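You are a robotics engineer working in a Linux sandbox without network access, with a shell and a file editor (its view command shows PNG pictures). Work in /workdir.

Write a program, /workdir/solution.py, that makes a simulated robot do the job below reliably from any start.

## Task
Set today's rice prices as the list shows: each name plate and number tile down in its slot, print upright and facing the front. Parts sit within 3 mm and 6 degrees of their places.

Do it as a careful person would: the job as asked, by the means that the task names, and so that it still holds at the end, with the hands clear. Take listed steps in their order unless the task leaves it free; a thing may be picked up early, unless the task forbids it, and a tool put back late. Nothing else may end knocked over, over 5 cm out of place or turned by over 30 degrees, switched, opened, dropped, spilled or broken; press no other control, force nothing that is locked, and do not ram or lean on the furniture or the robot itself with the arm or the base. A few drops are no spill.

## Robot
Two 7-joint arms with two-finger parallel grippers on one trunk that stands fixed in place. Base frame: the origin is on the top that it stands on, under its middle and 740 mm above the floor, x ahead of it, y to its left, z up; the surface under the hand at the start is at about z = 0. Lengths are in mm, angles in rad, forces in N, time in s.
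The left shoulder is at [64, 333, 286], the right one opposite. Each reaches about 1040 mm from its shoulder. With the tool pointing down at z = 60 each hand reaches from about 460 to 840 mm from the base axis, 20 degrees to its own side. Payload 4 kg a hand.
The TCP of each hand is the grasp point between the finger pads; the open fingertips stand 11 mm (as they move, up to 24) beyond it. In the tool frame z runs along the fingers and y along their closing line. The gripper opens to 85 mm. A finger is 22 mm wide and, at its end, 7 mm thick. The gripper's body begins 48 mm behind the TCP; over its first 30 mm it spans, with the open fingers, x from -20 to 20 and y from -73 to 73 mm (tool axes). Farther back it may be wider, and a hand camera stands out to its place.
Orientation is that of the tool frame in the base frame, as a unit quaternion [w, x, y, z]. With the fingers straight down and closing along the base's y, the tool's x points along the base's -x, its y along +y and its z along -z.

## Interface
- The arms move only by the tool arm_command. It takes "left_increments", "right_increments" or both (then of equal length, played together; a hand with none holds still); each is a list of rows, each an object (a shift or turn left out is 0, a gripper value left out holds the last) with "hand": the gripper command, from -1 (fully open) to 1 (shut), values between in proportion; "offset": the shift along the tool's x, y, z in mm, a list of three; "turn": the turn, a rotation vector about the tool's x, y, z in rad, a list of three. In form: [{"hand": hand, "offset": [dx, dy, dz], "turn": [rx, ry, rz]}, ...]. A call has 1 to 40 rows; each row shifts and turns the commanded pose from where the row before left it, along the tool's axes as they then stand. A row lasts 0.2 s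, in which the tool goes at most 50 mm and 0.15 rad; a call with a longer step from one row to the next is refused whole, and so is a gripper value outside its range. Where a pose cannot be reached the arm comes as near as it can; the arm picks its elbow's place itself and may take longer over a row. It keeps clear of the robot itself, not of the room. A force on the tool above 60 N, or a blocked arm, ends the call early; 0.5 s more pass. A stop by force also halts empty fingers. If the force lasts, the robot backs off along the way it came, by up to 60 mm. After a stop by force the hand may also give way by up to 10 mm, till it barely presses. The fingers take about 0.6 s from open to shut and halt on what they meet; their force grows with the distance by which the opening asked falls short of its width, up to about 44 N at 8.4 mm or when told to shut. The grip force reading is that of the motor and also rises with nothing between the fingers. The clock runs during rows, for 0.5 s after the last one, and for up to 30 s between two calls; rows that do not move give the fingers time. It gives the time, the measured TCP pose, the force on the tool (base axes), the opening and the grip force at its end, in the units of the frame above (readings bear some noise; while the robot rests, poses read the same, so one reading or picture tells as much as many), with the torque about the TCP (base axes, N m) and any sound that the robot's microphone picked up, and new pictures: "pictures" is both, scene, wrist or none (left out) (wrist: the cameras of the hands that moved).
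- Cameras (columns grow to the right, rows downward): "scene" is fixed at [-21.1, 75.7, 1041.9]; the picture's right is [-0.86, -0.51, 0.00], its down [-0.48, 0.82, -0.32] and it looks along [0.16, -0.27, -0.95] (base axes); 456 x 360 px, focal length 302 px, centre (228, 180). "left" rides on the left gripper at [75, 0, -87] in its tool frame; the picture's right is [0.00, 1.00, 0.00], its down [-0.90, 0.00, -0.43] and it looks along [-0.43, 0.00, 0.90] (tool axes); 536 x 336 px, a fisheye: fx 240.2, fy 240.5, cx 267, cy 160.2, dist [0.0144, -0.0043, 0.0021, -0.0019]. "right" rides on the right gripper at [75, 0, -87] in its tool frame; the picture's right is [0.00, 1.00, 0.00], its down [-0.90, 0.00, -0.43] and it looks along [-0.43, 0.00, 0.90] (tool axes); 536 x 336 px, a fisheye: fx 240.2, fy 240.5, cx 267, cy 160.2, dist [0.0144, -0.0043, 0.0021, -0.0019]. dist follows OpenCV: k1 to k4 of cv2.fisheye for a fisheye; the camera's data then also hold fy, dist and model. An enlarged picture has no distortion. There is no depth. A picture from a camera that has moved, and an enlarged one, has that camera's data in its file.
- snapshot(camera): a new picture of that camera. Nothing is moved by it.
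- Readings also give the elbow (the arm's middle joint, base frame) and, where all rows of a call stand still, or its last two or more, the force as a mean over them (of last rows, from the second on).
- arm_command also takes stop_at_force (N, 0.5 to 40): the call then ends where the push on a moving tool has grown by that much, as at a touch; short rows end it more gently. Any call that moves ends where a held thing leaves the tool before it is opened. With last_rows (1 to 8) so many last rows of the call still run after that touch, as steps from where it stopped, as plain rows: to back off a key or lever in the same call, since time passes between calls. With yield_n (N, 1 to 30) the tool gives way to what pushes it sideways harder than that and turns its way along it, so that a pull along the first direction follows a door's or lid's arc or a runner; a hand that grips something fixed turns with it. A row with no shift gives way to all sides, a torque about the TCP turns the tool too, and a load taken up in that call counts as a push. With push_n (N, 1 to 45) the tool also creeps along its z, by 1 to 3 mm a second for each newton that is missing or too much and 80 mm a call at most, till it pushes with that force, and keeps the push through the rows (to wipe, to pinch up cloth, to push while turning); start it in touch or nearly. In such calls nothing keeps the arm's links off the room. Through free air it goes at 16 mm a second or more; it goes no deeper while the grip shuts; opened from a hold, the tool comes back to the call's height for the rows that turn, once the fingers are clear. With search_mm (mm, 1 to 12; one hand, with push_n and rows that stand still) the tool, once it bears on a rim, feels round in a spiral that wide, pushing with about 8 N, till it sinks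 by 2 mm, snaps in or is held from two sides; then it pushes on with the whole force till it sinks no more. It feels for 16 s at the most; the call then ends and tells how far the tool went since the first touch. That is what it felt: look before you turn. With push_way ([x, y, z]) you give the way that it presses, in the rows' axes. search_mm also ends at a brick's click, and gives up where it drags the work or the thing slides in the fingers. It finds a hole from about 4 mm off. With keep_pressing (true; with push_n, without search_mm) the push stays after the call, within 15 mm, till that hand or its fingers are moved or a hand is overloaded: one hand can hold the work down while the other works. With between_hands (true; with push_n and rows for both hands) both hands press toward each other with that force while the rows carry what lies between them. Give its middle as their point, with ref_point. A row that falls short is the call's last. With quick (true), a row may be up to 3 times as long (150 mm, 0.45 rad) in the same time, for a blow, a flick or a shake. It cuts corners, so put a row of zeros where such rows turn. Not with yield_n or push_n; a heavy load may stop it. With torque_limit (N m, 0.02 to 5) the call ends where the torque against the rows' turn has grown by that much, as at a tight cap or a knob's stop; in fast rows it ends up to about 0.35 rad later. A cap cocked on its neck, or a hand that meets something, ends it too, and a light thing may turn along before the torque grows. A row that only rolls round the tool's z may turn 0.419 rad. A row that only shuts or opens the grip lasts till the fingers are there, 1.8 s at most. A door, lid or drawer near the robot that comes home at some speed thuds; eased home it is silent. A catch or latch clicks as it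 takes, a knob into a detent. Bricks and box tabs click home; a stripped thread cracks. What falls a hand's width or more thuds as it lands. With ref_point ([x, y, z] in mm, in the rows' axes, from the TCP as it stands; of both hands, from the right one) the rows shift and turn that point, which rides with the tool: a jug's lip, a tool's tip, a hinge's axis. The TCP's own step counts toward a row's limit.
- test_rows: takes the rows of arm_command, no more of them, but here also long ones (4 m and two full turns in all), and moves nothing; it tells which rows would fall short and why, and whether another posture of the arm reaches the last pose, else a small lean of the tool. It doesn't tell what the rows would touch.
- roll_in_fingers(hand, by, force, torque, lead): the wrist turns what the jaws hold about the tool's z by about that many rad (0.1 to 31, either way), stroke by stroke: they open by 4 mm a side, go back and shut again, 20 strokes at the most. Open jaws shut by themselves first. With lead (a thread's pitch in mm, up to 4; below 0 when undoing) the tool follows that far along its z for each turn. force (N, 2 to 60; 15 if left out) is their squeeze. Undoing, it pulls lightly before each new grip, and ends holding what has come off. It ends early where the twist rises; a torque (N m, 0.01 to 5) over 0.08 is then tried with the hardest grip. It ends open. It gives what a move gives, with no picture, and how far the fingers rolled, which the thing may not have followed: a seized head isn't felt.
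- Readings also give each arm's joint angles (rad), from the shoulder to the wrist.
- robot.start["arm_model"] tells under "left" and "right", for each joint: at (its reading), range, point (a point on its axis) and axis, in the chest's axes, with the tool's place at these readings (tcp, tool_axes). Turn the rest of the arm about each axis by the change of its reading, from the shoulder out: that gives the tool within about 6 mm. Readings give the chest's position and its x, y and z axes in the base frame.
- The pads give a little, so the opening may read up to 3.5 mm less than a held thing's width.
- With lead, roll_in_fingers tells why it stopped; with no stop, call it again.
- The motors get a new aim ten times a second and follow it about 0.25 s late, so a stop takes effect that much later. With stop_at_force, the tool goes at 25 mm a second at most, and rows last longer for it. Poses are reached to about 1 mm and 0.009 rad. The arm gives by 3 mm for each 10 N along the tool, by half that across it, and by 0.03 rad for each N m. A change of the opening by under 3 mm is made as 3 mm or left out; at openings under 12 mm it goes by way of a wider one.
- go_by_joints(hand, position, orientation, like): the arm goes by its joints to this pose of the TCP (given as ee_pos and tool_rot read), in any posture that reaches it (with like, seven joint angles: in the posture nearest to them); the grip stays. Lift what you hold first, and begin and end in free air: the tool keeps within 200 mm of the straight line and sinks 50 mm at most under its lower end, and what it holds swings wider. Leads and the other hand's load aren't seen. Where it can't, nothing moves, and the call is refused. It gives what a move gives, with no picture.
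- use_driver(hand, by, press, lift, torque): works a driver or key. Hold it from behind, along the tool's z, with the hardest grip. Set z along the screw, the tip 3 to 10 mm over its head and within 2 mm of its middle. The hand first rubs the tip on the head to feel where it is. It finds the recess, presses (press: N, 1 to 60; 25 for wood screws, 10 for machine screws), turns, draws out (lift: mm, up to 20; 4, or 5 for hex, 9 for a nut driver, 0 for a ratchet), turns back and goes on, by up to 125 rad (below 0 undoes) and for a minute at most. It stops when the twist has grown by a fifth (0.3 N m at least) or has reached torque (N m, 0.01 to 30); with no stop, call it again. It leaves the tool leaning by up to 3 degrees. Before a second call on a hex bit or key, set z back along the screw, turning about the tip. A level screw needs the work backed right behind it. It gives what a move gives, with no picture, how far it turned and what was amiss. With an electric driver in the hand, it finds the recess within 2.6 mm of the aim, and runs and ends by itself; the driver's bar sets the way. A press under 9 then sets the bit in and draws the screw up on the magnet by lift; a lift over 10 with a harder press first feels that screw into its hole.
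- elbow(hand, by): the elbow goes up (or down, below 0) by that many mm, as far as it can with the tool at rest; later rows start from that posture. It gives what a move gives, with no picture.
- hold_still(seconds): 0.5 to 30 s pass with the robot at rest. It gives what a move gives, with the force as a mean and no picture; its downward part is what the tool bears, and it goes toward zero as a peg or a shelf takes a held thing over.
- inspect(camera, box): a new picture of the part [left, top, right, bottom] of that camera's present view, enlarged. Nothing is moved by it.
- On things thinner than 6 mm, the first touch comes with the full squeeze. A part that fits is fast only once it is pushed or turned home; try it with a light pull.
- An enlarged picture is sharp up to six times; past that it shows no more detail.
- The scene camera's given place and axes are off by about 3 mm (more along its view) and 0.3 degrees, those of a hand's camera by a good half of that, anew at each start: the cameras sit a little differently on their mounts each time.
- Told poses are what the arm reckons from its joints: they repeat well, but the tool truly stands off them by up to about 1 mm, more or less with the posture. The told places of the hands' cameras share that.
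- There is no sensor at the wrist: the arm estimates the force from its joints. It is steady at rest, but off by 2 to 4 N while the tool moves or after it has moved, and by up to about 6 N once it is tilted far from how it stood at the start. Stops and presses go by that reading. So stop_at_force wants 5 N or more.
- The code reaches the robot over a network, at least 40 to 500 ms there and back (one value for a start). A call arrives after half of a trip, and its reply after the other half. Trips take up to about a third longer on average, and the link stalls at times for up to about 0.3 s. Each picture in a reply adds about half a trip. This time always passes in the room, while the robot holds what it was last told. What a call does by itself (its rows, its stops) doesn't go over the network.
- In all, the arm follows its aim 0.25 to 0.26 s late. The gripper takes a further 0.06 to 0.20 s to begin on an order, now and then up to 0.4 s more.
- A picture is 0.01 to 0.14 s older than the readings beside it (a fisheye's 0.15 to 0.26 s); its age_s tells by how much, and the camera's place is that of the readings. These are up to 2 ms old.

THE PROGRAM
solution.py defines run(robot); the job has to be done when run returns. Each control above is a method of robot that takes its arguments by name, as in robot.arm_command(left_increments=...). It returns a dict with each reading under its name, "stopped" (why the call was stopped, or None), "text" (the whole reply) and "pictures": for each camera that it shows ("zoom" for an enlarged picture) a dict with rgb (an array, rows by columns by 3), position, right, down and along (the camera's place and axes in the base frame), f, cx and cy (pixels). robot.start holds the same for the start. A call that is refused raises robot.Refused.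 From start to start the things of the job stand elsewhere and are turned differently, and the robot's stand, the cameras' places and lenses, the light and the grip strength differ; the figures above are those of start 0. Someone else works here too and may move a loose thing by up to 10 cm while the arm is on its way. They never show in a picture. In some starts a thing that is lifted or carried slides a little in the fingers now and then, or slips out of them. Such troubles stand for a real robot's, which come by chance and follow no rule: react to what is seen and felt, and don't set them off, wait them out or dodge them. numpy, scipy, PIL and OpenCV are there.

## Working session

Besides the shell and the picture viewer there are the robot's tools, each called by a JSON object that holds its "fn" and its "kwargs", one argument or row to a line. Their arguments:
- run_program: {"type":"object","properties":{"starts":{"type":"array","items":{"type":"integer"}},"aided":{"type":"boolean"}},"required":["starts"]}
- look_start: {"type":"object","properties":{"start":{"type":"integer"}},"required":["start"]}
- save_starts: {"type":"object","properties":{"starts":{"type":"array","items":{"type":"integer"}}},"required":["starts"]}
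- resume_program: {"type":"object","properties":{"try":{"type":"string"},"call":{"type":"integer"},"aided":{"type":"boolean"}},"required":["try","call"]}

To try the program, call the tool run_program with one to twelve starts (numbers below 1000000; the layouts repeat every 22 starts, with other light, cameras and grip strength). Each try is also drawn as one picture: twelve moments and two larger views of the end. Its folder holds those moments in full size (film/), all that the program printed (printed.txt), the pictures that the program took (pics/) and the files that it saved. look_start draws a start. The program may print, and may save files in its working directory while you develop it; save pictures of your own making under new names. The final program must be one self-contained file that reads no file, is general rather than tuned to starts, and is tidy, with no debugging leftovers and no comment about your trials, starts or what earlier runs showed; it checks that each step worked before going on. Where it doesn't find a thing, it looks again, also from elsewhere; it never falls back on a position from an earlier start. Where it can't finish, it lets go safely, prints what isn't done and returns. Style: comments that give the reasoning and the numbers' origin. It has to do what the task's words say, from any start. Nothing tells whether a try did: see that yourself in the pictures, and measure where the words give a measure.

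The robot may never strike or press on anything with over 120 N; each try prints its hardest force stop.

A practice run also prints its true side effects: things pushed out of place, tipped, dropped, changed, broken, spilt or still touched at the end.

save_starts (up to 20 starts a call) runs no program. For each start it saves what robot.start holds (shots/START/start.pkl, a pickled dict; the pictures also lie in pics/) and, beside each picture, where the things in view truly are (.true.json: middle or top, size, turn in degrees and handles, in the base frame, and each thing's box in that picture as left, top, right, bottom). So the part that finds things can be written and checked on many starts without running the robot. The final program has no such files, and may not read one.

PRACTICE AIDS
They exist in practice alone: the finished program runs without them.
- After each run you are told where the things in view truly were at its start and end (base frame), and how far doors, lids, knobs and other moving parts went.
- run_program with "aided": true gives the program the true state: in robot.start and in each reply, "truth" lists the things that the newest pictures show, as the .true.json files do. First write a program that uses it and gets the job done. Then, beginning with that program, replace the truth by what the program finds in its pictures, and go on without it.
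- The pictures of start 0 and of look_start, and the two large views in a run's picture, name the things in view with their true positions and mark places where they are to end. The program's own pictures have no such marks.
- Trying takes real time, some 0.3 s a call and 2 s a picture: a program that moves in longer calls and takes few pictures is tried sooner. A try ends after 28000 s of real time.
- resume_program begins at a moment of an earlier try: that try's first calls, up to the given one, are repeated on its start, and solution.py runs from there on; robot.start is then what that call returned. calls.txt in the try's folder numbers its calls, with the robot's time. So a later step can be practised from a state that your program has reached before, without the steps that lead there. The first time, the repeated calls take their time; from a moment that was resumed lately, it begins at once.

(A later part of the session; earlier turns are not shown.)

```bash
cd /workdir && cat src/e_loose.py src/f_body.py src/g_grips.py
```

```text
# ---------------------------------------------------------------------------- telling and finding pieces
def shades(tone):
    """The tones that a paint takes on in full light, with and without gloss, and down to deep shade,
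    where much of the light comes off the wood and is warm."""
    light, red, yellow = tone
    green = light - (red - yellow) / 3
    linear = (np.maximum(np.exp([green + red, green, green - yellow]) - 12, 1) / 255) ** 2.2    # sRGB's gamma
    lit = grid(np.r_[np.geomspace(0.06, 1.6, 24), np.geomspace(0.4, 1.3, 12)], (0, 0, 0.006, 0.015, 0.04))
    warm = grid(np.geomspace(0.06, 0.5, 12), np.linspace(0.1, 0.5, 5))
    colours = np.r_[lit[:, :1] * (linear + lit[:, 1:]), warm[:, :1] * linear * np.exp(warm[:, 1:] * (1, 0, -1.3))]
    return tones(255 * np.minimum(colours, 1) ** (1 / 2.2))


def tone_gap(one, other):
    """Brightness depends much on the light, so it counts little."""
    return np.linalg.norm((one - other) * (0.2, 1, 1), axis=-1)


def top_tone(picture, kind, frame):
    """The tone of a piece's top, which is blank and lit like the list; None if it is hidden."""
    half = SIZE[kind][0] / 2 - 3
    points = apply(frame, grid(np.linspace(-half, half, 16), (-1.5, 0, 1.5), [HEIGHT / 2]))
    points = points[picture.sees(points)]
    return np.median(picture.tone_at(points), axis=0) if len(points) > 10 else None


TONE_LOW, TONE_STEP, TONE_BINS = np.array([2.2, -1.7, -1.5]), np.array([0.15, 0.05, 0.05]), (26, 70, 72)


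def tone_bins(tone):
    return tuple(np.moveaxis(np.clip((tone - TONE_LOW) / TONE_STEP, 0, np.array(TONE_BINS) - 1).astype(int), -1, 0))


def tone_density(samples, blur):
    """How often each tone occurs: a histogram, blurred by so many bins."""
    counts = np.bincount(np.ravel_multi_index(tone_bins(samples), TONE_BINS), minlength=np.prod(TONE_BINS))
    return gaussian_filter(counts.reshape(TONE_BINS).astype(np.float32) / max(len(samples), 1), blur)


def skin(kind, spacing):
    """Points on a piece's surface; their normals, as long as the area that each stands for; and
    which of them may bear print, whichever way up the piece is."""
    size = SIZE[kind]
    ticks = [((np.arange(count) + 0.5) / count - 0.5) * side for count, side in zip(np.ceil(size / spacing), size)]
    points, normals = [], []
    for axis, sign in itertools.product(range(3), (-1, 1)):
        face = grid(*[[sign * size[i] / 2] if i == axis else ticks[i] for i in range(3)])
        points.append(face)
        normals.append(np.tile(np.eye(3)[axis] * sign * size.prod() / size[axis] / len(face), (len(face), 1)))
    points = np.concatenate(points)
    inked = (np.abs(points[:, 0]) < PRINT_WIDTH[kind] / 2) & (np.abs(points[:, 2]) < HEIGHT / 2 - 4)
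    return points, np.concatenate(normals), inked


class Clue:
    """For each pixel of a picture the odds, from -1 to 1, that it shows a wanted piece rather than
    what should be there. usual holds the tone densities of the table and of each group of boxes."""

    def __init__(self, picture, groups, usual, wanted):
        self.picture = picture
        self.depth, labels = picture.render(groups)
        bins = tone_bins(picture.tones())
        # The small terms make a tone that fits neither count against the piece.
        odds = np.log((wanted[bins] + 3e-6) / (np.array(usual)[(np.maximum(labels, 0),) + bins] + 1e-5))
        least = 0.7 * ramp(wanted[bins], 1e-5, 1e-4) - 1    # and one that fits both counts little
        self.odds = (np.clip(odds / 1.5, least, 1) * (labels >= 0)).astype(np.float32)

    def at(self, points, odds=None):
        """The odds at these points, and which of them nothing known hides (with 4 mm of doubt)."""
        pixels = self.picture.project(points)
        seen = np.linalg.norm(points - self.picture.eye, axis=-1) < self.picture.read(pixels, self.depth) + 4
        return self.picture.read(pixels, self.odds if odds is None else odds) * seen, seen


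def agreement(clues, places):
    """How strongly the clues agree that the piece is at each place."""
    total, views = np.zeros(len(places)), np.zeros(len(places))
    for clue in clues:
        blur = 4 * clue.picture.focal[0] / np.linalg.norm(places.mean(0) - clue.picture.eye)    # 4 mm, in px
        odds, seen = clue.at(places, cv2.GaussianBlur(np.maximum(clue.odds, -0.3), (0, 0), blur))
        total, views = total + odds, views + seen
    return total / np.sqrt(np.maximum(views, 2))


def peaks(places, scores, count):
    """The best few places, about a piece's size apart."""
    found = []
    while len(found) < count and scores.max() > 0.1:
        found.append(places[scores.argmax()])
        scores = scores * (np.linalg.norm(places - found[-1], axis=1) > 45)
    return found


def cover(clues, kind, middles, turns, spacing):
    """For pieces in these poses: the odds summed over their visible area, and that area. A wrong colour
    counts little where print may be, and not at all on a face seen so aslant that it mirrors."""
    points, normals, inked = skin(kind, spacing)
    places, facing = points @ turns.transpose(0, 2, 1) + middles[:, None], normals @ turns.transpose(0, 2, 1)
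    total = visible = 0
    for clue in clues:
        odds, seen = clue.at(places)
        area = np.maximum((unit(clue.picture.eye - places) * facing).sum(-1), 0) * seen
        matt = ramp(area / np.linalg.norm(normals, axis=1), 0.25, 0.45)
        total = total + (area * np.where(odds > 0, odds, odds * matt * np.where(inked, 0.35, 1))).sum(1)
        visible = visible + (area * np.maximum(matt, odds)).sum(1)
    return total, visible


def lying(clues, kind, near):
    """Four poses near a place in which a piece covers the clues' odds best. Of 8000 random poses,
    most of them flat or on edge, the best are kept and shaken, by ever less."""
    chance, children = np.random.default_rng(0), 60
    middles = near + chance.normal(size=(8000, 3)) * SIZE[kind].sum() / 9
    middles[:, 2] = np.abs(middles[:, 2])
    resting = chance.random((6000, 3)) * (np.pi, 0, 0) + np.tile([(0, 0, 0), (0, 1, 0), (0, 0, 1)], (2000, 1)) * np.pi / 2
    turns = Rotation.from_quat(np.r_[Rotation.from_euler("ZYX", resting).as_quat(), chance.normal(size=(2000, 4))])
    best = np.argsort(-cover(clues, kind, middles, turns.as_matrix(), 12)[0])[:16]
    for step in np.geomspace(8, 0.7, 16):
        parents = np.repeat(best, children)
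        shake = chance.normal(size=(len(parents), 2, 3)) * chance.random((len(parents), 2, 1)) * step
        shake[::children] = 0
        middles, turns = middles[parents] + shake[:, 0], Rotation.from_rotvec(shake[:, 1] / 20) * turns[parents]
        scores = cover(clues, kind, middles, turns.as_matrix(), 9 if step > 2 else 5)[0].reshape(-1, children)
        best = (np.arange(len(scores)) * children + scores.argmax(1))[np.argsort(-scores.max(1))]
        best = best[:max(4, len(best) - 1)]
    return [pose(middles[i], turns[i].as_rotvec()) for i in best]


def against_flips(picture, kind, frame, others):
    """For each of the FLIPS, how many 1 mm rows of the face in view speak against it. The print
    reaches from 8 below the front's middle to 20 above it, and all else is blank."""
    toward = unit(apply(inverse(frame), picture.eye))[1]
    against = np.zeros(4)
    if abs(toward) < 0.25:
        return against
    half = SIZE[kind][0] / 2 - 4
    for z in np.r_[-19:-12, -5:6, 13:20]:
        points = apply(frame, grid(np.arange(-half, half + 1), [np.sign(toward) * THICK / 2], [z]))
        if picture.sees(points, others).all():
            # Print is lighter or darker than both ends of its row; a shadow's edge is not.
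            light = gaussian_filter1d(picture.tone_at(points)[:, 0], 0.7)
            inked = max(light.max() - light[[0, -1]].max(), light[[0, -1]].min() - light.min()) > 0.25
            for number, flip in enumerate(FLIPS):
                against[number] += inked != (toward * flip[1, 1] < 0 and z * flip[2, 2] > -8)
    return against


# ---------------------------------------------------------------------------- the robot's controls
def other_hand(hand):
    return HANDS[1 - HANDS.index(hand)]


class Body:
    """The robot's moves and cameras, and its newest readings."""

    def __init__(self, robot):
        self.robot, self.reading = robot, dict(robot.start)
        self.arms = {hand: Arm(hand, robot.start) for hand in HANDS}
        pictures = robot.start["pictures"]
        self.cast = {camera: colour_cast(data["rgb"]) for camera, data in pictures.items()}
        self.mount = {camera: np.eye(4) for camera in pictures}
        self.lens = {hand: Picture(pictures[hand]) for hand in HANDS}
        self.eye = {hand: inverse(self.tool(hand)) @ self.lens[hand].told for hand in HANDS}

    def call(self, control, **arguments):
        try:
            reply = getattr(self.robot, control)(**arguments)
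        except self.robot.Refused as refusal:
            raise Trouble(f"{control} was refused: {refusal}") from refusal
        self.reading.update(reply)
        return reply

    def tool(self, hand):
        turn = Rotation.from_quat(np.roll(self.reading[f"{hand}_tool_rot"], -1))
        return pose(self.reading[f"{hand}_ee_pos"], turn.as_rotvec())

    def joints(self, hand):
        return np.array(self.reading[f"{hand}_joint angles"], float)

    def opening(self, hand):
        return min(self.reading[f"{hand}_gripper_width"], WIDE)

    def arm_balls(self, hand, joints, tool_balls):
        middles, radii = self.arms[hand].balls(joints[None], tool_balls)
        return np.r_[np.c_[middles[0], radii], self.arms[hand].column]

    def rows(self, hand, rows, **options):
        return self.call("arm_command", **{f"{hand}_increments": rows}, **options)["stopped"]

    def glide(self, hand, *targets, speed=100.0, rest=0, **options):
        """Go straight from pose to pose, then stand for rest rows. Returns why it stopped, or None."""
        rows, now = [], self.tool(hand)
        for target in targets:
            shift, turn = target[:3, 3] - now[:3, 3], turn_of(inverse(now) @ target)
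            count = int(max(np.linalg.norm(shift) / (0.2 * speed), np.linalg.norm(turn) / 0.1)) + 1
            for k in range(count):
                axes = (now @ pose(turn=turn * k / count))[:3, :3]
                rows.append({"offset": (shift @ axes / count).tolist(), "turn": (turn / count).tolist()})
            now = target
        rows += [{}] * rest
        for first in range(0, len(rows), 40):
            stopped = self.rows(hand, rows[first:first + 40], **options)
            if stopped:
                return stopped
        return None

    def reach(self, hand, *targets, within=4.0):
        """Glide through free air, and make good what the arm misses the last pose by."""
        for _ in range(3):
            stopped = self.glide(hand, *targets, rest=1)
            if stopped:
                raise Trouble(f"the {hand} hand was {stopped}")
            targets = targets[-1:]
            distance, angle = gap(self.tool(hand), targets[0])
            if distance + 50 * angle < within:    # a piece's foot is about 50 from the TCP
                return
        if distance + 50 * angle > within + 1.5:
            raise Trouble(f"the {hand} hand stays {distance:.1f} mm and {angle:.3f} rad off its aim")

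    def feel(self, hand, target):
        """Go slowly to the target or till a touch; returns how far short the tool is. 10 N is twice
        the force reading's drift and half of what it takes to slide a piece in the fingers."""
        self.glide(hand, target, speed=20, stop_at_force=10)
        return gap(self.tool(hand), target)[0]

    def set_opening(self, hand, width):
        if abs(self.opening(hand) - width) > 3:
            self.rows(hand, [{"hand": 1 - 2 * width / WIDE}, {}])

    def swing(self, hand, joints):
        """One move by the joints; returns why it stopped, or None. The control wants the tool near the
        straight line (200 aside, 50 below), so a move that bulges by half of that is made in halves."""
        arm, begin = self.arms[hand], self.joints(hand)
        track = arm.chain(np.linspace(begin, joints, 13))[1][:, :3, 3]
        bulge = np.linalg.norm(track - np.linspace(track[0], track[-1], 13), axis=1).max()
        if bulge > 100 or track[:, 2].min() < track[[0, -1], 2].min() - 25:
            return self.swing(hand, (begin + joints) / 2) or self.swing(hand, joints)
        target = arm.tool_at(joints)
        quaternion = np.roll(Rotation.from_matrix(target[:3, :3]).as_quat(), 1)
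        return self.call("go_by_joints", hand=hand, position=target[:3, 3].tolist(),
                         orientation=quaternion.tolist(), like=joints.tolist())["stopped"]

    def picture(self, camera, data):
        """The picture with the robot's shape, less the camera's own housing. The balls fit loosely
        in places, so they are taken 8 larger."""
        boxes = [box for hand in HANDS for box in placed(self.tool(hand), hand_boxes(self.opening(hand)))
                 if outside(np.array(data["position"]), [box]) > 10]
        balls = np.concatenate([MAST_BALLS] + [self.arm_balls(hand, self.joints(hand), WRIST_BALLS) for hand in HANDS])
        return Picture(data, self.mount[camera], self.cast[camera], boxes, balls + (0, 0, 0, 8))

    def snapshot(self, camera):
        return self.picture(camera, self.call("snapshot", camera=camera)["pictures"][camera])

    def zoom(self, hand, points):
        """An enlarged picture of these points. It is a flat projection, which stretches badly
        beyond about 45 degrees (190 px) from the lens's axis, so the box stays within that."""
        lens = self.lens[hand]
        low, high = np.maximum(lens.centre - 190, 0), np.minimum(lens.centre + 190, lens.size)
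        pixels = np.clip(lens.project(points, self.tool(hand) @ self.eye[hand] @ self.mount[hand]), low, high)
        middle = (pixels.min(0) + pixels.max(0)) / 2
        half = np.maximum(pixels.max(0) - middle + 4, 45)    # 45 makes it six times as large
        box = np.r_[np.maximum(middle - half, 0), np.minimum(middle + half, lens.size)].astype(int).tolist()
        return self.picture(hand, self.call("inspect", camera=hand, box=box)["pictures"]["zoom"])


# ---------------------------------------------------------------------------- grips
# A grip is the tool's pose in the piece's frame.
PAD = 37.0    # the pads' length; they are 22 wide


def pinched(kind, grip):
    """The piece's size between the fingers."""
    return SIZE[kind][np.abs(grip[:3, 1]).argmax()]


def gape(kind, grip):
    """The opening with which to come and go: 7 to spare on each side, and clear of the next row."""
    return pinched(kind, grip) + 14


@functools.cache
def hand_shell(opening):
    """Points on the hand, close enough together that no piece fits between them."""
    return shell(hand_boxes(opening), THICK - 0.5)


def hand_gap(tool, opening, boxes, backs):
    """The least distance of the hand from the boxes, with the hand drawn back by each of backs."""
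    points = apply(tool, np.concatenate([hand_shell(opening) - back * UP for back in backs]))
    near = [box for box in boxes if outside(points[::40], [box]).min() < 40]    # a rough sieve, for speed
    return outside(points, near).min()


@functools.cache
def grips(kind):
    """All ways to pinch a piece, as (cost, grip), the firmest first."""
    size, axes, found = SIZE[kind], np.eye(3), []

    def add(cost, point, closing, way, beyond):
        """The fingers point along way and end so far beyond the point."""
        grip = pose_of_axes(point + (beyond - fingertip(size @ closing)) * way, np.cross(closing, way), closing, way)
        if hand_gap(grip, gape(kind, grip), [piece_box(np.eye(4), kind)], [0]) > 3:
            found.extend((cost, flip @ grip) for flip in FLIPS)

    # By the faces, from the top or from an end. With the pads' middle 14 under the top, the fingertips
    # stay 11 above the socket. A shallow grip serves where there is no room for that.
    for edge, along in ((2, 0), (0, 2)):
        spare = size[along] / 2 - 14
        for offset, depth, tilt in itertools.product((0, -spare, spare), (14, -2), np.radians(np.arange(-60, 61, 10))):
            way = np.sin(tilt) * axes[along] - np.cos(tilt) * axes[edge]
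            cost = 0.3 * (edge == 0) + abs(offset) / 20 + 2.5 * (depth < 0) + tilt ** 2
            if depth > 0 or abs(tilt) < 0.6:
                add(cost, (size[edge] / 2 - depth) * axes[edge] + offset * axes[along], axes[1], way, PAD / 2)
    # By the edges, from a face or, leaning more, from an end. On a piece that lies flat the fingertips'
    # lower corner stops 1 above the table.
    for across, along in [(2, 0)] + ([(0, 2)] if size[0] < WIDE else []):
        spare = size[along] / 2 - 14
        for offset, tilt in itertools.product((0, -spare, spare), np.radians(np.arange(-90, 91, 15))):
            way = np.sin(tilt) * axes[along] + np.cos(tilt) * axes[1]
            add(3 + abs(offset) / 40, offset * axes[along], axes[across], way, 12)
            if abs(tilt) < 0.8:
                beyond = (THICK / 2 - 1 - 11 * abs(np.sin(tilt))) / np.cos(tilt)
                add(3.5 + abs(offset) / 40 + 3 * abs(tilt), offset * axes[along], axes[across], way, beyond)
    return sorted(found, key=lambda option: option[0])


def hands_gap(kind, one, other):
    """How near two hands come while each, open, comes to or leaves the piece that the other holds."""
    return min(hand_gap(moving, gape(kind, moving), placed(holding, hand_boxes(pinched(kind, holding))), (0, 20, 50))
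               for moving, holding in ((one, other), (other, one)))
```

```bash
cd /workdir && cat src/h_world.py src/i_plan.py
```

```text
# ---------------------------------------------------------------------------- what stands where
AIM = pose(turn=(-np.radians(12), 0, 0))    # the fingers fill a picture's lower part, so a target belongs above its middle


class Piece:
    """A plate or tile. It is in a socket, or in a hand, or else at frame: exactly, or if lost, roughly."""

    def __init__(self, kind, socket):
        self.kind, self.home, self.socket = kind, socket, socket
        self.hand = self.grip = self.frame = None
        self.lost = self.shaky = False               # shaky: the grip has to be measured
        self.against = np.array([0.0, 99, 99, 99])   # the evidence against each of the FLIPS
        self.tone = self.density = None
        self.failed = []                             # tool poses in which it could not be taken

    def __str__(self):
        return f"{self.kind} from seat {self.home[1] + 1}"

    def rest(self, frame, socket=None, lost=False):
        self.frame, self.socket, self.lost = frame, socket, lost
        self.hand, self.grip, self.shaky = None, None, False

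    def doubt(self, frame, grip):
        """It could not be taken in this pose with this grip, so it has to be looked at again."""
        self.failed.append(frame @ grip)
        if self.hand:
            self.shaky = True
        else:
            self.rest(frame, lost=True)

    def likely_flips(self):
        """Those that no more than five rows of print speak against, beyond the best."""
        return [flip for flip, against in zip(FLIPS, self.against) if against <= self.against.min() + 5]

    def learn(self, against):
        """Add evidence on the print, and turn the piece's frame to the best of the FLIPS."""
        best = (self.against + against).argmin()
        self.against = (self.against + against)[np.arange(4) ^ best]    # the half turns combine like bits
        if self.hand:
            self.grip = FLIPS[best] @ self.grip
        else:
            self.frame = self.frame @ FLIPS[best]


class World(Body):
    """The places of all things, and how the arms get about among them."""

    def __init__(self, robot):
        super().__init__(robot)
        self.frames = {}
        self.pieces = [Piece(kind, socket) for socket, (kind, _) in SOCKETS.items() if socket[0] != "board"]
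        self.parked, self.blocked = set(), {hand: [] for hand in HANDS}

    def call(self, control, **arguments):
        """Every reply is checked for a piece that has left the fingers, which then close in on nothing."""
        reply = super().call(control, **arguments)
        for piece in self.pieces:
            if piece.hand and "left the tool" in (reply["stopped"] or ""):
                super().call("hold_still", seconds=1.0)
                piece.shaky = True
            if piece.hand and not self.holds(piece.hand, piece.kind, piece.grip):
                piece.rest(self.where(piece), lost=True)
                raise Trouble("it slipped out of the fingers")
            if piece.hand and "left the tool" in (reply["stopped"] or ""):
                raise Trouble("it slid in the fingers")
        return reply

    def holds(self, hand, kind, grip):
        return -4 < self.opening(hand) - pinched(kind, grip) < 4    # the pads give by up to 3.5

    def seat(self, socket):
        return self.frames[socket[0]] @ SOCKETS[socket][1]

    def where(self, piece):
        if piece.hand:
            return self.tool(piece.hand) @ inverse(piece.grip)
        return self.seat(piece.socket) if piece.socket else piece.frame

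    def thing(self, owner):
        filled = [piece.socket[1] for piece in self.pieces if piece.socket and piece.socket[0] == owner]
        if owner in BASES:
            return holder_thing(owner, filled)
        return board_thing(filled) if owner == "board" else list_thing()

    def others(self, but):
        """The pieces whose places are known, but for this one or those that this owner has."""
        return [piece for piece in self.pieces if piece is not but and not piece.lost
                and (not piece.socket or piece.socket[0] in self.frames.keys() - {but})]

    def boxes(self, but=None):
        bodies = [box for owner, frame in self.frames.items() if owner != but for box in placed(frame, BODIES[owner])]
        return bodies + [piece_box(self.where(piece), piece.kind) for piece in self.others(but)]

    def held(self, hand):
        return next((piece for piece in self.pieces if piece.hand == hand), None)

    def load(self, hand):
        """Balls in the tool frame that cover the fingers and what they hold."""
        balls, piece = finger_balls(self.opening(hand)), self.held(hand)
        if not piece:
            return balls
        half = SIZE[piece.kind] / 2 - 10
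        middles = grid(np.linspace(-half[0], half[0], int(half[0] / 10) + 1), [0], (-half[2], half[2]))
        return np.r_[balls, np.c_[apply(inverse(piece.grip), middles), np.full(len(middles), 14)]]

    def bounds(self):
        """The corners of the space to work in. Walls may stand beyond the table, so the arms stay
        near where they began and near the things, and go no farther ahead than the list."""
        ys = [self.arms[hand].shoulder[1] + side * 170 for hand in HANDS for side in (1, -1)]
        ys += [self.robot.start[f"{hand}_ee_pos"][1] + side * 120 for hand in HANDS for side in (1, -1)]
        ys += [self.frames[kind][1, 3] + side * 340 for kind in BASES if kind in self.frames for side in (1, -1)]
        ys += [piece.frame[1, 3] + side * 110 for piece in self.pieces if piece.frame is not None for side in (1, -1)]
        return np.array([(-300, min(ys)), (self.frames["list"][0, 3] + 100 if "list" in self.frames else 700, max(ys))])

    def room(self, hand, other_joints=None, close=False):
        """The room that this arm has, with the other arm where it is or in the given posture. close
        leaves out the other hand, which the caller checks by its exact shape."""
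        other = other_hand(hand)
        balls = self.arm_balls(other, self.joints(other) if other_joints is None else other_joints,
                               WRIST_BALLS if close else np.r_[HAND_BALLS, self.load(other)])
        boxes = self.boxes(but=self.held(hand) or self.held(other))
        if "list" not in self.frames:    # the list, 345 high, may then be anywhere ahead
            boxes.append(block(pose((700, 0, 0)), (960, 3000, 345)))
        return Room(self.arms[hand], boxes, np.r_[balls, MAST_BALLS], self.bounds(), self.blocked[hand])

    def travel(self, hand, joints):
        """Go to a posture by a free way. An arm that meets something notes the place and goes back."""
        self.parked.discard(hand)
        for before, node in itertools.pairwise(self.room(hand).way(self.joints(hand), joints, self.load(hand))):
            stopped = self.swing(hand, node)
            if stopped:
                self.blocked[hand].append(self.joints(hand))
                self.swing(hand, before)
                raise Trouble(f"the {hand} arm was {stopped}")
        self.call("hold_still", seconds=0.5)    # a picture may be 0.26 s older than its readings

    def best_posture(self, hand, choices, room):
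        """Of the choices (cost, tool pose), the posture that is free, easy and near, as (cost, posture)."""
        arm, best = self.arms[hand], (np.inf, None)
        for cost, tool in sorted(choices, key=lambda choice: choice[0]):
            joints = arm.postures(tool) if cost < best[0] else []
            if len(joints):
                free = room.clearance(joints, self.load(hand))
                costs = cost + arm.strain(joints) + 0.3 * np.abs(joints - self.joints(hand)).max(1)
                costs += np.where(free > 25, 30 / np.maximum(free, 25), np.inf)
                if costs.min() < best[0]:
                    best = (costs.min(), joints[costs.argmin()])
        return best

    def park_posture(self, hand):
        """High up and out to the arm's own side, where the other arm never has to go."""
        if hand in self.parked:
            return self.joints(hand)
        at = self.arms[hand].shoulder + (250, 280 if hand == "left" else -280, 130)
        at[1] = np.clip(at[1], *(self.bounds()[:, 1] + (130, -130)))
        choices = [(back / 40, pose(at - (back, 0, 0), (0, 0, roll)) @ pose(turn=(0, np.pi, 0)))
                   for back in (0, 80) for roll in np.arange(8) * np.pi / 4]
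        room = Room(self.arms[hand], self.boxes(but=self.held(hand)), MAST_BALLS, self.bounds(), self.blocked[hand])
        joints = self.best_posture(hand, choices, room)[1]
        return self.joints(hand) if joints is None else joints

    def park(self, hand):
        if hand not in self.parked:
            self.travel(hand, self.park_posture(hand))
            self.parked.add(hand)

    def go(self, hand, joints):
        """Travel with the other arm parked. If this arm is in that one's way, it makes room first."""
        try:
            self.park(other_hand(hand))
        except NoWay:
            self.park(hand)
            self.park(other_hand(hand))
        self.travel(hand, joints)

    def planning_room(self, hand):
        return self.room(hand, self.park_posture(other_hand(hand)))

    def camera_poses(self, hand, target, way, distance, rolls):
        """Tool poses from which the camera looks at the target along way; rolls are the bearings of the
        picture's right, in degrees."""
        rights = [direction(roll, 0) for roll in rolls]
        rights = [unit(right - (right @ way) * way) for right in rights if abs(right @ way) < 0.9]
        return [pose_of_axes(target - distance * way, right, np.cross(way, right), way) @ AIM @ inverse(self.eye[hand])
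                for right in rights]

    def views(self, target, distance, ways, hands=HANDS, rolls=range(0, 360, 45), apart=20):
        """Bring a camera to look at the target, again and again, and yield its hand each time. ways are
        (cost, direction); each view is so many degrees apart from those before it."""
        while True:
            options = []
            for hand in hands:
                choices = [(cost, tool) for cost, way in ways
                           for tool in self.camera_poses(hand, target, way, distance, rolls)]
                cost, joints = self.best_posture(hand, choices, self.planning_room(hand))
                options.append((cost + (hand in self.parked), hand, joints))
            _, hand, joints = min(options, key=lambda option: option[0])
            if joints is None:
                return
            used = unit(target - (self.arms[hand].tool_at(joints) @ self.eye[hand])[:3, 3])
            ways = [(cost, way) for cost, way in ways if way @ used < np.cos(np.radians(apart))]
            try:
                self.go(hand, joints)
            except NoWay:
                continue
            yield hand


# ---------------------------------------------------------------------------- planning
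LIFT = 80.0    # a piece lifted by this has its foot 24 above its neighbours' tops


def waiting(tool):
    """The tool drawn back along its fingers and LIFT higher. The camera's axis crosses the tool's
    70 ahead of the TCP, so from here it sees the place well."""
    far = backed(tool, LIFT / max(-tool[2, 2], 0.6))
    return raised(far, tool[2, 3] + LIFT - far[2, 3])


class Choice:
    """A way to do a step: with this hand and grip, at this socket if any, from this waiting posture."""

    def __init__(self, cost=np.inf, hand=None, grip=None, posture=None, socket=None):
        self.cost, self.hand, self.grip, self.posture, self.socket = cost, hand, grip, posture, socket

    def __bool__(self):
        return self.hand is not None


class Planner:
    """The ways to bring one piece to one socket, with all else standing as it does now."""

    def __init__(self, world, piece, goal):
        self.world, self.piece, self.kind, self.goal = world, piece, piece.kind, goal
        self.boxes = world.boxes(but=piece)
        self.rooms = {hand: world.planning_room(hand) for hand in HANDS}
        self.known = {}

    def access(self, hand, frame, grip):
        """The waiting postures from which the hand can work on the piece in this pose, and their costs."""
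        key = (hand, (frame @ grip).tobytes())
            self.known[key] = self.find_access(hand, frame @ grip, pinched(self.kind, grip), gape(self.kind, grip))

    def find_access(self, hand, tool, shut, wide):
        arm, room, nothing = self.world.arms[hand], self.rooms[hand], (np.zeros((0, 7)), np.zeros(0))
        # The hand comes from above, since unknown things may stand beside it.
        if tool[2, 2] > -0.4 or apply(tool, hand_shell(shut))[:, 2].min() < 0.5:
            return nothing
        down = arm.postures(tool)
        if not len(down):
            return nothing
        costs, free, good = arm.strain(down), room.clearance(down), np.ones(len(down), bool)
        for target in (raised(tool, LIFT), waiting(tool)):
            joints, there = arm.follow(down, target)
            good &= there & (arm.margin(joints) > 0.03) & (np.abs(joints - down).max(1) < 0.9)
            costs, free = np.maximum(costs, arm.strain(joints)), np.minimum(free, room.clearance(joints))
        good &= free > 4
        if not good.any():
            return nothing
        spare = hand_gap(tool, wide, self.boxes, (0, 12, 35, 70))
        if spare < 0.3 or min(hand_gap(raised(tool, up), shut, self.boxes, [0]) for up in (0, 25, 60)) < 0:
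            return nothing
        return joints[good], costs[good] + 12 / free[good] + 3 * ramp(spare, 5, 0) + 4 * (1 + tool[2, 2])

    def at_socket(self, hand, socket, grip):
        return self.access(hand, self.world.seat(socket), grip)

    def is_free(self, socket):
        """Nothing is in the socket or lies across it."""
        way_in = shell([piece_box(raised(self.world.seat(socket), SOCKET + 2), self.kind)], THICK - 0.5)
        return outside(way_in, self.boxes).min() > 0

    def setting_grips(self):
        """The grips with which the piece can stand upright under the hand."""
        return [(cost, grip) for cost, grip in grips(self.kind) if grip[2, 2] < -0.4 and grip[2, 3] > 0]

    def direct(self, frame, socket):
        """The cheapest way to take the piece from this pose and set it into the socket."""
        best = Choice()
        for (cost, grip), hand in itertools.product(self.setting_grips(), HANDS):
            cost += 0.6 * (hand in self.world.parked) + self.failures(frame @ grip)
            if cost + 0.8 > best.cost:    # no posture costs less than 0.4
                continue
            puts, put_costs = self.at_socket(hand, socket, grip)
            takes, take_costs = self.access(hand, frame, grip) if len(puts) else (puts, None)
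            if len(takes):
                costs = cost + take_costs + (put_costs + 0.7 * np.abs(takes[:, None] - puts).max(2)).min(1)
                if costs.min() < best.cost:
                    best = Choice(costs.min(), hand, grip, takes[costs.argmin()])
        return best

    def failures(self, tool):
        return sum(4 for failed in self.piece.failed if close_to(failed, tool, 12, 0.3))

    def free_sockets(self):
        """The piece's home first, then the others of its kind from near to far."""
        sockets = [socket for socket, (kind, _) in SOCKETS.items() if kind == self.kind and self.is_free(socket)]
        return sorted(sockets, key=lambda socket: (socket != self.piece.home) *
                      gap(self.world.seat(socket), self.world.seat(self.goal))[0])

    def relays(self):
        """The free sockets from which a fresh grip can take the piece to the goal, with that step's cost."""
        steps = {socket: self.direct(self.world.seat(socket), self.goal) for socket in self.free_sockets()
                 if socket != self.goal}
        return {socket: steps[socket].cost for socket in sorted(steps, key=lambda s: steps[s].cost) if steps[socket]}

    def outlet(self, hand, grip):
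        return self.setting(hand, grip, [self.goal]) or self.setting(hand, grip, self.relays)

    def setting(self, hand, grip, sockets):
        """The way into the first of the sockets that this hand gets to with this grip."""
        for socket in sockets if grip[2, 3] > 0 else ():
            postures, costs = self.at_socket(hand, socket, grip)
            if len(costs) and self.is_free(socket):
                costs = costs + 0.7 * np.abs(postures - self.world.joints(hand)).max(1)
                return Choice(costs.min(), hand, grip, postures[costs.argmin()], socket)
        return Choice()

    def receiving(self, giver, grip):
        """The grips with which the other hand can take the piece from this one, and then set it down."""
        hand = other_hand(giver)
        for sockets in ([self.goal], self.relays):
            for _, other in self.setting_grips():
                if pinched(self.kind, other) == THICK and self.setting(hand, other, sockets) \
                        and hands_gap(self.kind, grip, other) > 4:
                    yield other

    def taking(self):
        """How to pick the piece up: for the goal, for a relay by another socket, or else for the other
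        hand to take over, whichever way round the print turns out to be."""
        frame, flips, best = self.world.where(self.piece), self.piece.likely_flips(), Choice()
        if len(flips) == 1:
            best = self.direct(frame, self.goal)
            for socket, rest in self.relays.items() if best.cost > 8 else ():
                first = self.direct(frame, socket)
                first.cost += rest + 2
                best = min(best, first, key=lambda option: option.cost)
            if best.cost < 12:
                return best
        options = []
        for (cost, grip), hand in itertools.product(grips(self.kind), HANDS):
            postures, costs = self.access(hand, frame, grip)
            if len(costs):
                cost += 8 + costs.min() + self.failures(frame @ grip)
                options.append(Choice(cost, hand, grip, postures[costs.argmin()]))
        for option in sorted(options, key=lambda option: option.cost)[:25]:
            if option.cost < best.cost and all(
                    self.outlet(option.hand, flip @ option.grip)
                    or any(True for _ in self.receiving(option.hand, flip @ option.grip)) for flip in flips):
                return option
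        if not best:
            raise NoWay("no grip on it leads to its slot")
        return best

    def meeting(self, tool, back):
        """Postures in which the hand that holds the piece offers it, and the other hand waits so far back
        from this pose in the piece's frame. Each arm comes from its own side."""
        world, giver = self.world, self.piece.hand
        taker, tools = other_hand(giver), {giver: self.piece.grip, other_hand(giver): tool}
        wrists = unit(np.array([backed(tools[hand], 200)[:3, 3] for hand in HANDS]))
        leftward = unit(wrists[0] - wrists[1])
        inward = unit(np.cross(leftward, np.cross(leftward, wrists.sum(0) + 1e-3)))
        own = pose_of_axes((0, 0, 0), inward, leftward, np.cross(inward, leftward))
        # The lower and the nearer the middle, the better; a piece that slips then has less far to fall.
        places = grid((330, 260, 400), (0, -110, 110), (250, 330, 420), (60, 90, 25, -10), (0, -30, 30))
        prices = np.abs(places - places[0]) @ (1 / 200, 1 / 300, 1 / 200, 1 / 100, 1 / 100)
        best = (np.inf, None, None)
        for price, (*at, dip, bearing) in sorted(zip(prices, places.tolist())):
            if price + 3 > best[0]:    # two postures hardly cost less than 3
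                break
            frame = pose(at, (0, 0, np.radians(bearing))) @ pose(turn=(0, np.radians(dip), 0)) @ inverse(own)
            if not len(world.arms[taker].postures(frame @ tool)):
                continue
            cost, offer = world.best_posture(giver, [(price, frame @ tools[giver])], self.rooms[giver])
            if cost > best[0] or offer is None:
                continue
            arm, near = world.arms[taker], world.arms[taker].postures(frame @ tool)
            far, there = arm.follow(near, backed(frame @ tool, back))
            free = np.minimum(world.room(taker, offer, close=True).clearance(near, world.load(taker)),
                              world.room(taker, offer).clearance(far, world.load(taker)) + 10)
            good = there & (arm.margin(far) > 0.05) & (np.abs(far - near).max(1) < 0.9) & (free > 20)
            costs = np.where(good, cost + np.maximum(arm.strain(near), arm.strain(far)) + 30 / np.maximum(free, 20), np.inf)
            if costs.min() < best[0]:
                best = (costs.min(), offer, far[costs.argmin()])
        return best[1:]
```

```bash
cd /workdir && cat src/j_survey.py
```

```text
# ---------------------------------------------------------------------------- surveying and searching
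WAYS = [direction(0, 90)] + [direction(bearing, dip) for bearing in range(0, 360, 30) for dip in (75, 62, 50, 35)]
FROM_ABOVE = [(5 * (1 + way[2]), way) for way in WAYS if way[2] < -0.7]
# Where to look for each thing: about this x, within so many mm of it and degrees of facing the robot.
AREAS = {"list": (580, 180, 30), "board": (320, 220, 36), "tile": (320, 260, 54), "plate": (320, 260, 54)}
NAMES = {"list": "list", "board": "board", "tile": "tile holder", "plate": "plate holder"}
FOUND = 0.33    # Surveyor.fit marks a piece that is there at 0.5 or more, and a chance likeness under 0.25


def first(count, items):
    return itertools.islice(items, count)


class Surveyor(World):
    """Finds the things, reads the list, and searches for lost pieces."""

    def __init__(self, robot):
        super().__init__(robot)
        self.chance = np.random.default_rng(0)
        self.lookouts, self.overview, self.album = {}, [], []    # postures and pictures from before the work
        self.cells, self.wanted, self.usual, self.first_scenery = [], [], [], None

    def survey(self):
        for hand in HANDS:    # up and back is away from the list, which leans the other way
            tool = self.tool(hand)
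            tool[0, 3], tool[2, 3] = min(tool[0, 3], 310), 410
            self.glide(hand, tool, speed=200, rest=2)
        self.lookouts = {hand: self.joints(hand) for hand in HANDS}
        self.overview = [self.snapshot(camera) for camera in ("scene",) + HANDS]
        self.frames, self.parked, self.album = {}, set(), list(self.overview)
        for owner, (x, depth, yaw_span) in AREAS.items():
            self.find(owner, self.album, flat_pose(x, 0, -np.pi / 2), (depth, 800), yaw_span)
        for hand in HANDS:
            self.calibrate(hand)
        self.read_list()
        for kind in BASES:
            self.read_holder(kind)
        self.match()
        self.learn_scenery()

    def from_above(self, places):
        """For each place (x, y) a picture from high above it, and the scene camera's of that moment."""
        for x, y in places:
            for hand in first(1, self.views(np.array([x, y, 0]), 500, FROM_ABOVE)):
                yield [self.snapshot(hand), self.snapshot("scene")]

    def find(self, owner, pictures, middle, extent, yaw_span):
        """Find a thing within extent of the pose middle. While in doubt, add pictures from elsewhere.
        A true find is marked 0.4 to 0.8, and a chance likeness stays under 0.25."""
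        more = self.from_above(middle[:2, 3] + grid((-0.3, 0.3), (0, -0.55, 0.55)) * extent)
        while True:
            frame, sure = self.thing(owner).find(pictures, middle, extent, yaw_span, self.boxes(but=owner))
            added = [] if sure > 0.36 else next(more, [])
            if not added:
                break
            pictures += added
        if sure < 0.26:
            raise Trouble(f"the {NAMES[owner]} is not to be seen")
        self.frames[owner] = frame

    def find_again(self, owner, hand):
        """A thing may have been moved by 100 and turned."""
        self.find(owner, [self.snapshot(hand), self.snapshot("scene")], self.frames[owner], (130, 130), 45)

    def close_up(self, hand, points):
        self.album.append(self.zoom(hand, points))
        return self.album[-1]

    def calibrate(self, hand):
        """A camera sits a few mm off its told place, more than the slots' lead-in. Views of the board
        with the hand turned three ways tell the camera's place from the board's."""
        board, start = self.thing("board"), self.frames["board"]
        rims, sightings = shell(placed(start, RIM_BOXES), 50), []
        for roll in (0, 90, 180):
            for _ in first(2, self.views(rims.mean(0), 270, FROM_ABOVE, [hand], (roll - 22, roll, roll + 22))):
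                picture = self.close_up(hand, rims)
                frame, _ = board.settle([picture], start, 12)
                frame, support = board.polish([picture], frame, (3, 3, 3, 0.01, 0.01, 0.01))
                if support > 0.45:
                    sightings += board.sight([picture], frame, 3.0, ())
                    sightings[-1].lock(frame, 0.6)
                    break
        if len(sightings) < 2:
            raise Trouble(f"the {hand} camera does not make out the board")
        # Expected sizes: the board stands level on the table; the mount's errors are as the manual says.
        scale = np.array([10, 10, 0.5, 0.0005, 0.0005, 0.05, 1.8, 1.8, 1.8, 0.003, 0.003, 0.003])

        def poses(change):
            return nudged(start, (change * scale)[:6]), nudged(np.eye(4), (change * scale)[6:])

        def misfit(change, firm):    # the edges of one view share that view's pose error, so they count less
            frame, mount = poses(change)
            return np.concatenate([0.3 * seen.misfit(frame, seen.picture.told @ mount, firm)
                                   for seen in sightings] + [change])

        rough = least_squares(misfit, np.zeros(12), args=(True,)).x
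        self.frames["board"], self.mount[hand] = poses(least_squares(misfit, rough, args=(False,)).x)

    def front_ways(self, owner, dips):
        """Ways to look at a thing: best squarely at its front, at the first dip."""
        facing = np.degrees(yaw_of(self.frames[owner])) + 90
        return [(abs(aside) / 25 + abs(dip - dips[0]) / 20, direction(facing + aside, dip))
                for aside in (0, -25, 25, -50, 50, -75, 75) for dip in dips]

    def read_list(self):
        """Each cell's tone, from the margins beside its print."""
        sheet = list_thing()
        margins = np.array([on_sheet(grid((left + 4, left + 7, right - 7, right - 4), np.linspace(low + 4, top - 4, 15)))
                            for left, right, low, top in CELLS])
        middle = apply(self.frames["list"], margins.mean((0, 1)))
        for hand in first(4, self.views(middle, 430, self.front_ways("list", (40, 30, 55)), rolls=(-90, 90))):
            picture = self.close_up(hand, apply(self.frames["list"], on_sheet(grid((-150, 215), (-5, 280)))))
            frame, _ = sheet.settle([picture], self.frames["list"], 12)
            frame, support = sheet.polish([picture], frame, (3, 3, 3, 0.02, 0.01, 0.02))
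            seen = [points[picture.sees(points)] for points in apply(frame, margins)]
            if support > 0.55 and min(map(len, seen)) >= 20:
                self.cells = [np.median(picture.tone_at(points), axis=0) for points in seen]
                return
            self.find_again("list", hand)
        raise Trouble("the list cannot be read")

    def read_holder(self, kind):
        holder, pieces = self.thing(kind), [piece for piece in self.pieces if piece.kind == kind]
        for _ in range(2):
            middle = apply(self.frames[kind], 38 * UP)
            for hand in first(2, self.views(middle, 290, self.front_ways(kind, (60, 72, 85)))):
                picture = self.close_up(hand, shell(placed(self.frames[kind], holder.boxes), 100))
                frame, support = holder.settle([picture], self.frames[kind], 12, self.boxes(but=kind))
                found = [top_tone(picture, kind, frame @ SOCKETS[piece.socket][1]) for piece in pieces]
                if support > 0.5 and all(tone is not None for tone in found):
                    self.frames[kind] = frame
                    for piece, tone in zip(pieces, found):
                        piece.tone = tone
                    return
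                self.find_again(kind, hand)
        raise Trouble(f"the pieces in the {NAMES[kind]} cannot be made out")

    def match(self):
        """Give each cell its own piece. A piece's tone lies within about 0.12 of its cell's."""
        gaps = np.array([[tone_gap(piece.tone, cell) + 100 * (piece.kind != kind) for piece in self.pieces]
                         for cell, (kind, _) in zip(self.cells, SLOTS)])
        slots, chosen = linear_sum_assignment(gaps ** 2)
        if gaps[slots, chosen].max() > 0.33:
            raise Trouble("the pieces' colours do not match the list")
        self.wanted = [self.pieces[number] for number in chosen]
        for piece in self.pieces:
            paints = [piece.tone] + [cell for cell, wanted in zip(self.cells, self.wanted) if wanted is piece]
            piece.density = tone_density(np.concatenate([shades(tone) for tone in paints]), (1, 2, 2.4))

    def scenery(self, but=None):
        """What pictures should show but for this piece, as groups of boxes and their tone densities."""
        groups = [placed(self.frames[owner], boxes) for owner, boxes in (
            ("list", grown(LIST_BOXES[:1], 3)), ("list", grown(LIST_BOXES[1:], 2)), ("board", STEP_BOXES),
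            ("board", grown(RIM_BOXES, 1)), ("plate", BODIES["plate"]), ("tile", BODIES["tile"]))]
        pieces = self.others(but)
        return (groups + [[piece_box(self.where(piece), piece.kind)] for piece in pieces],
                self.usual + [piece.density for piece in pieces])

    def learn_scenery(self):
        """The tones of the table with its clutter, and of the six groups that are not pieces."""
        groups, _ = self.scenery()
        labels = np.concatenate([picture.render(groups)[1].ravel() for picture in self.album])
        seen = np.concatenate([picture.tones().reshape(-1, 3) for picture in self.album])
        self.usual = [tone_density(seen[labels == label], (1.5, 0.8, 0.8)) for label in range(7)]
        self.usual[1] += sum(piece.density for piece in self.wanted)    # the sheet shows the pieces' likenesses
        self.first_scenery = self.scenery()

    # ------------------------------------------------------------------------ loose pieces
    def clues(self, piece, pictures, scenery=None):
        return [Clue(picture, *(scenery or self.scenery(piece)), piece.density) for picture in pictures]

    def leads(self, piece):
        """Places at which a lost piece may be: where the overview has changed to its colour, where it
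        was last, and what shows from above all round that. It may fly and bounce some 300 far."""
        last = piece.frame[:3, 3]
        places = grid(np.arange(-450, 450, 7) + last[0], np.arange(-450, 450, 7) + last[1], np.arange(4, 140, 7))
        places = places[(places[:, 0] > 0) & (places[:, 0] < self.bounds()[1, 0])]
        weights = 1 / (1 + (np.linalg.norm(places - last, axis=1) / 500) ** 2)
        before = np.maximum(agreement(self.clues(piece, self.overview, self.first_scenery), places), 0)

        def changes(pictures):
            return peaks(places, (agreement(self.clues(piece, pictures), places) - before) * weights, 2)

        for hand in sorted(HANDS, key=lambda hand: hand in self.parked):
            with contextlib.suppress(NoWay):
                self.travel(hand, self.lookouts[hand])
        pictures = [self.snapshot(camera) for camera in ("scene",) + HANDS]
        yield from changes(pictures)
        yield last * (1, 1, 0.4)
        for added in self.from_above(last[:2] + [(0, 0), (60, -200), (60, 200), (-130, 0), (150, 0)]):
            pictures += added
            yield from changes(pictures)
            yield from changes(added)

    def search(self, piece):
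        for hand in HANDS:
            self.set_opening(hand, WIDE)
        tried = []
        for place in self.leads(piece):
            if all(np.linalg.norm((place - old)[:2]) > 45 for old in tried):
                tried.append(place)
                if self.locate(piece, place):
                    return
        raise Hopeless("it is lost and not to be seen")

    def fit(self, piece, clues, frame, freedom):
        """The pose near frame at which the piece's edges fit, and a mark from 0 to 1 for how well
        its edges and its colour are seen there. Of several views, two have to show the colour."""
        model, pictures = piece_model(piece.kind), [clue.picture for clue in clues]
        for _ in range(2):
            frame, support = model.polish(pictures, frame, freedom, self.boxes(but=piece))
        covers = np.array([cover([clue], piece.kind, frame[None, :3, 3], frame[None, :3, :3], 4) for clue in clues])
        shares = np.sort(covers[:, 0, 0] / np.maximum(covers[:, 1, 0], SIZE[piece.kind][0] * THICK))
        return frame, support * np.sqrt(max(shares[-2:].min(), 0))

    def best_pose(self, piece, pictures, place):
        """The pose near place that fits these pictures best, and its mark."""
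        clues, boxes = self.clues(piece, pictures), self.boxes(but=piece)

        def loose(guess):    # one that would reach into the table or another thing is marked down
            frame, sure = self.fit(piece, clues, guess, (3, 3, 3, 0.1, 0.1, 0.1))
            core = shell(grown([piece_box(frame, piece.kind)], -2), 10)
            sunk = ((core[:, 2] < 0) | (outside(core, boxes) < 0)).mean()
            return frame, sure * (1 - 0.5 * ramp(sunk, 0.05, 0.4))

        def best(results):
            return max(results, key=lambda result: result[1])

        seats = [self.seat(socket) for socket, (kind, _) in SOCKETS.items() if kind == piece.kind]
        seats = [seat for seat in seats if outside(seat[:3, 3], boxes) > 0 and gap(seat, pose(place))[0] < 130]
        places = place * (1, 1, 0) + grid(np.arange(-90, 91, 4), np.arange(-90, 91, 4), np.arange(3, 150, 4))
        found = best([(pose(place), 0)] + [self.fit(piece, clues, seat, (1.5, 1, 1, 0.01, 0.01, 0.01)) for seat in seats]
                     + [loose(guess) for spot in peaks(places, agreement(clues, places), 3)
                        for guess in lying(clues, piece.kind, spot)])
        # A shadow's edge may have been taken for the piece's own, so poses close by get their chance.
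        for _ in range(3 if found[1] > FOUND / 2 else 0):
            shakes = self.chance.normal(size=(10, 6)) * (3, 3, 3, 0.05, 0.05, 0.05)
            found = best([found] + [loose(nudged(found[0], shake)) for shake in shakes])
        return found

    def locate(self, piece, place):
        """Look closely at a place from three sides; tells whether the piece is there."""
        boxes = [box for box in self.boxes(but=piece) if outside(place + 12 * UP, [box]) > 0]
        ways = [(2 * self.chance.random() + 8 * abs(way[2] + 0.88)
                 + 4 * any(crossing(box, place + 12 * UP, -way) < np.inf for box in boxes), way) for way in WAYS]
        around = place + grid((-90, 90), (-90, 90), (-10, 30))
        pictures = [self.zoom(hand, around) for hand in first(3, self.views(place, 260, ways, apart=40))]
        frame, sure = self.best_pose(piece, pictures, place)
        if sure < FOUND or len(pictures) < 2:
            return False
        corners = shell([piece_box(frame, piece.kind)], 100)
        if corners[:, 2].max() < THICK + 3 and abs(frame[2, 1]) > 0.995:    # flat on the table, then exactly so
            x, y = unit(frame[:3, 0] * (1, 1, 0)), np.sign(frame[2, 1]) * UP
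            frame = pose_of_axes((*frame[:2, 3], THICK / 2), x, y, np.cross(x, y))
        piece.rest(frame)
        self.read_print(piece, pictures)
        for socket, (kind, _) in SOCKETS.items():
            if kind == piece.kind and len(piece.likely_flips()) == 1 and close_to(piece.frame, self.seat(socket), 2.5, 0.1):
                piece.rest(None, socket)
                break
        return True

    def read_print(self, piece, pictures):
        """Which way round a loose piece is: from these pictures, or else from a look at each face."""
        piece.against = np.zeros(4)
        for picture in pictures:
            piece.learn(against_flips(picture, piece.kind, piece.frame, self.boxes(but=piece)))
        for normal in (piece.frame[:3, 1], -piece.frame[:3, 1]):
            if len(piece.likely_flips()) > 1 and abs(normal[2]) < 0.95:
                ways = [(4 * (1 + way @ normal), way) for way in WAYS if way @ normal < -0.4]
                for hand in first(1, self.views(piece.frame[:3, 3], 230, ways)):
                    picture = self.zoom(hand, shell([piece_box(piece.frame, piece.kind)], 100))
                    piece.learn(against_flips(picture, piece.kind, piece.frame, self.boxes(but=piece)))
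```

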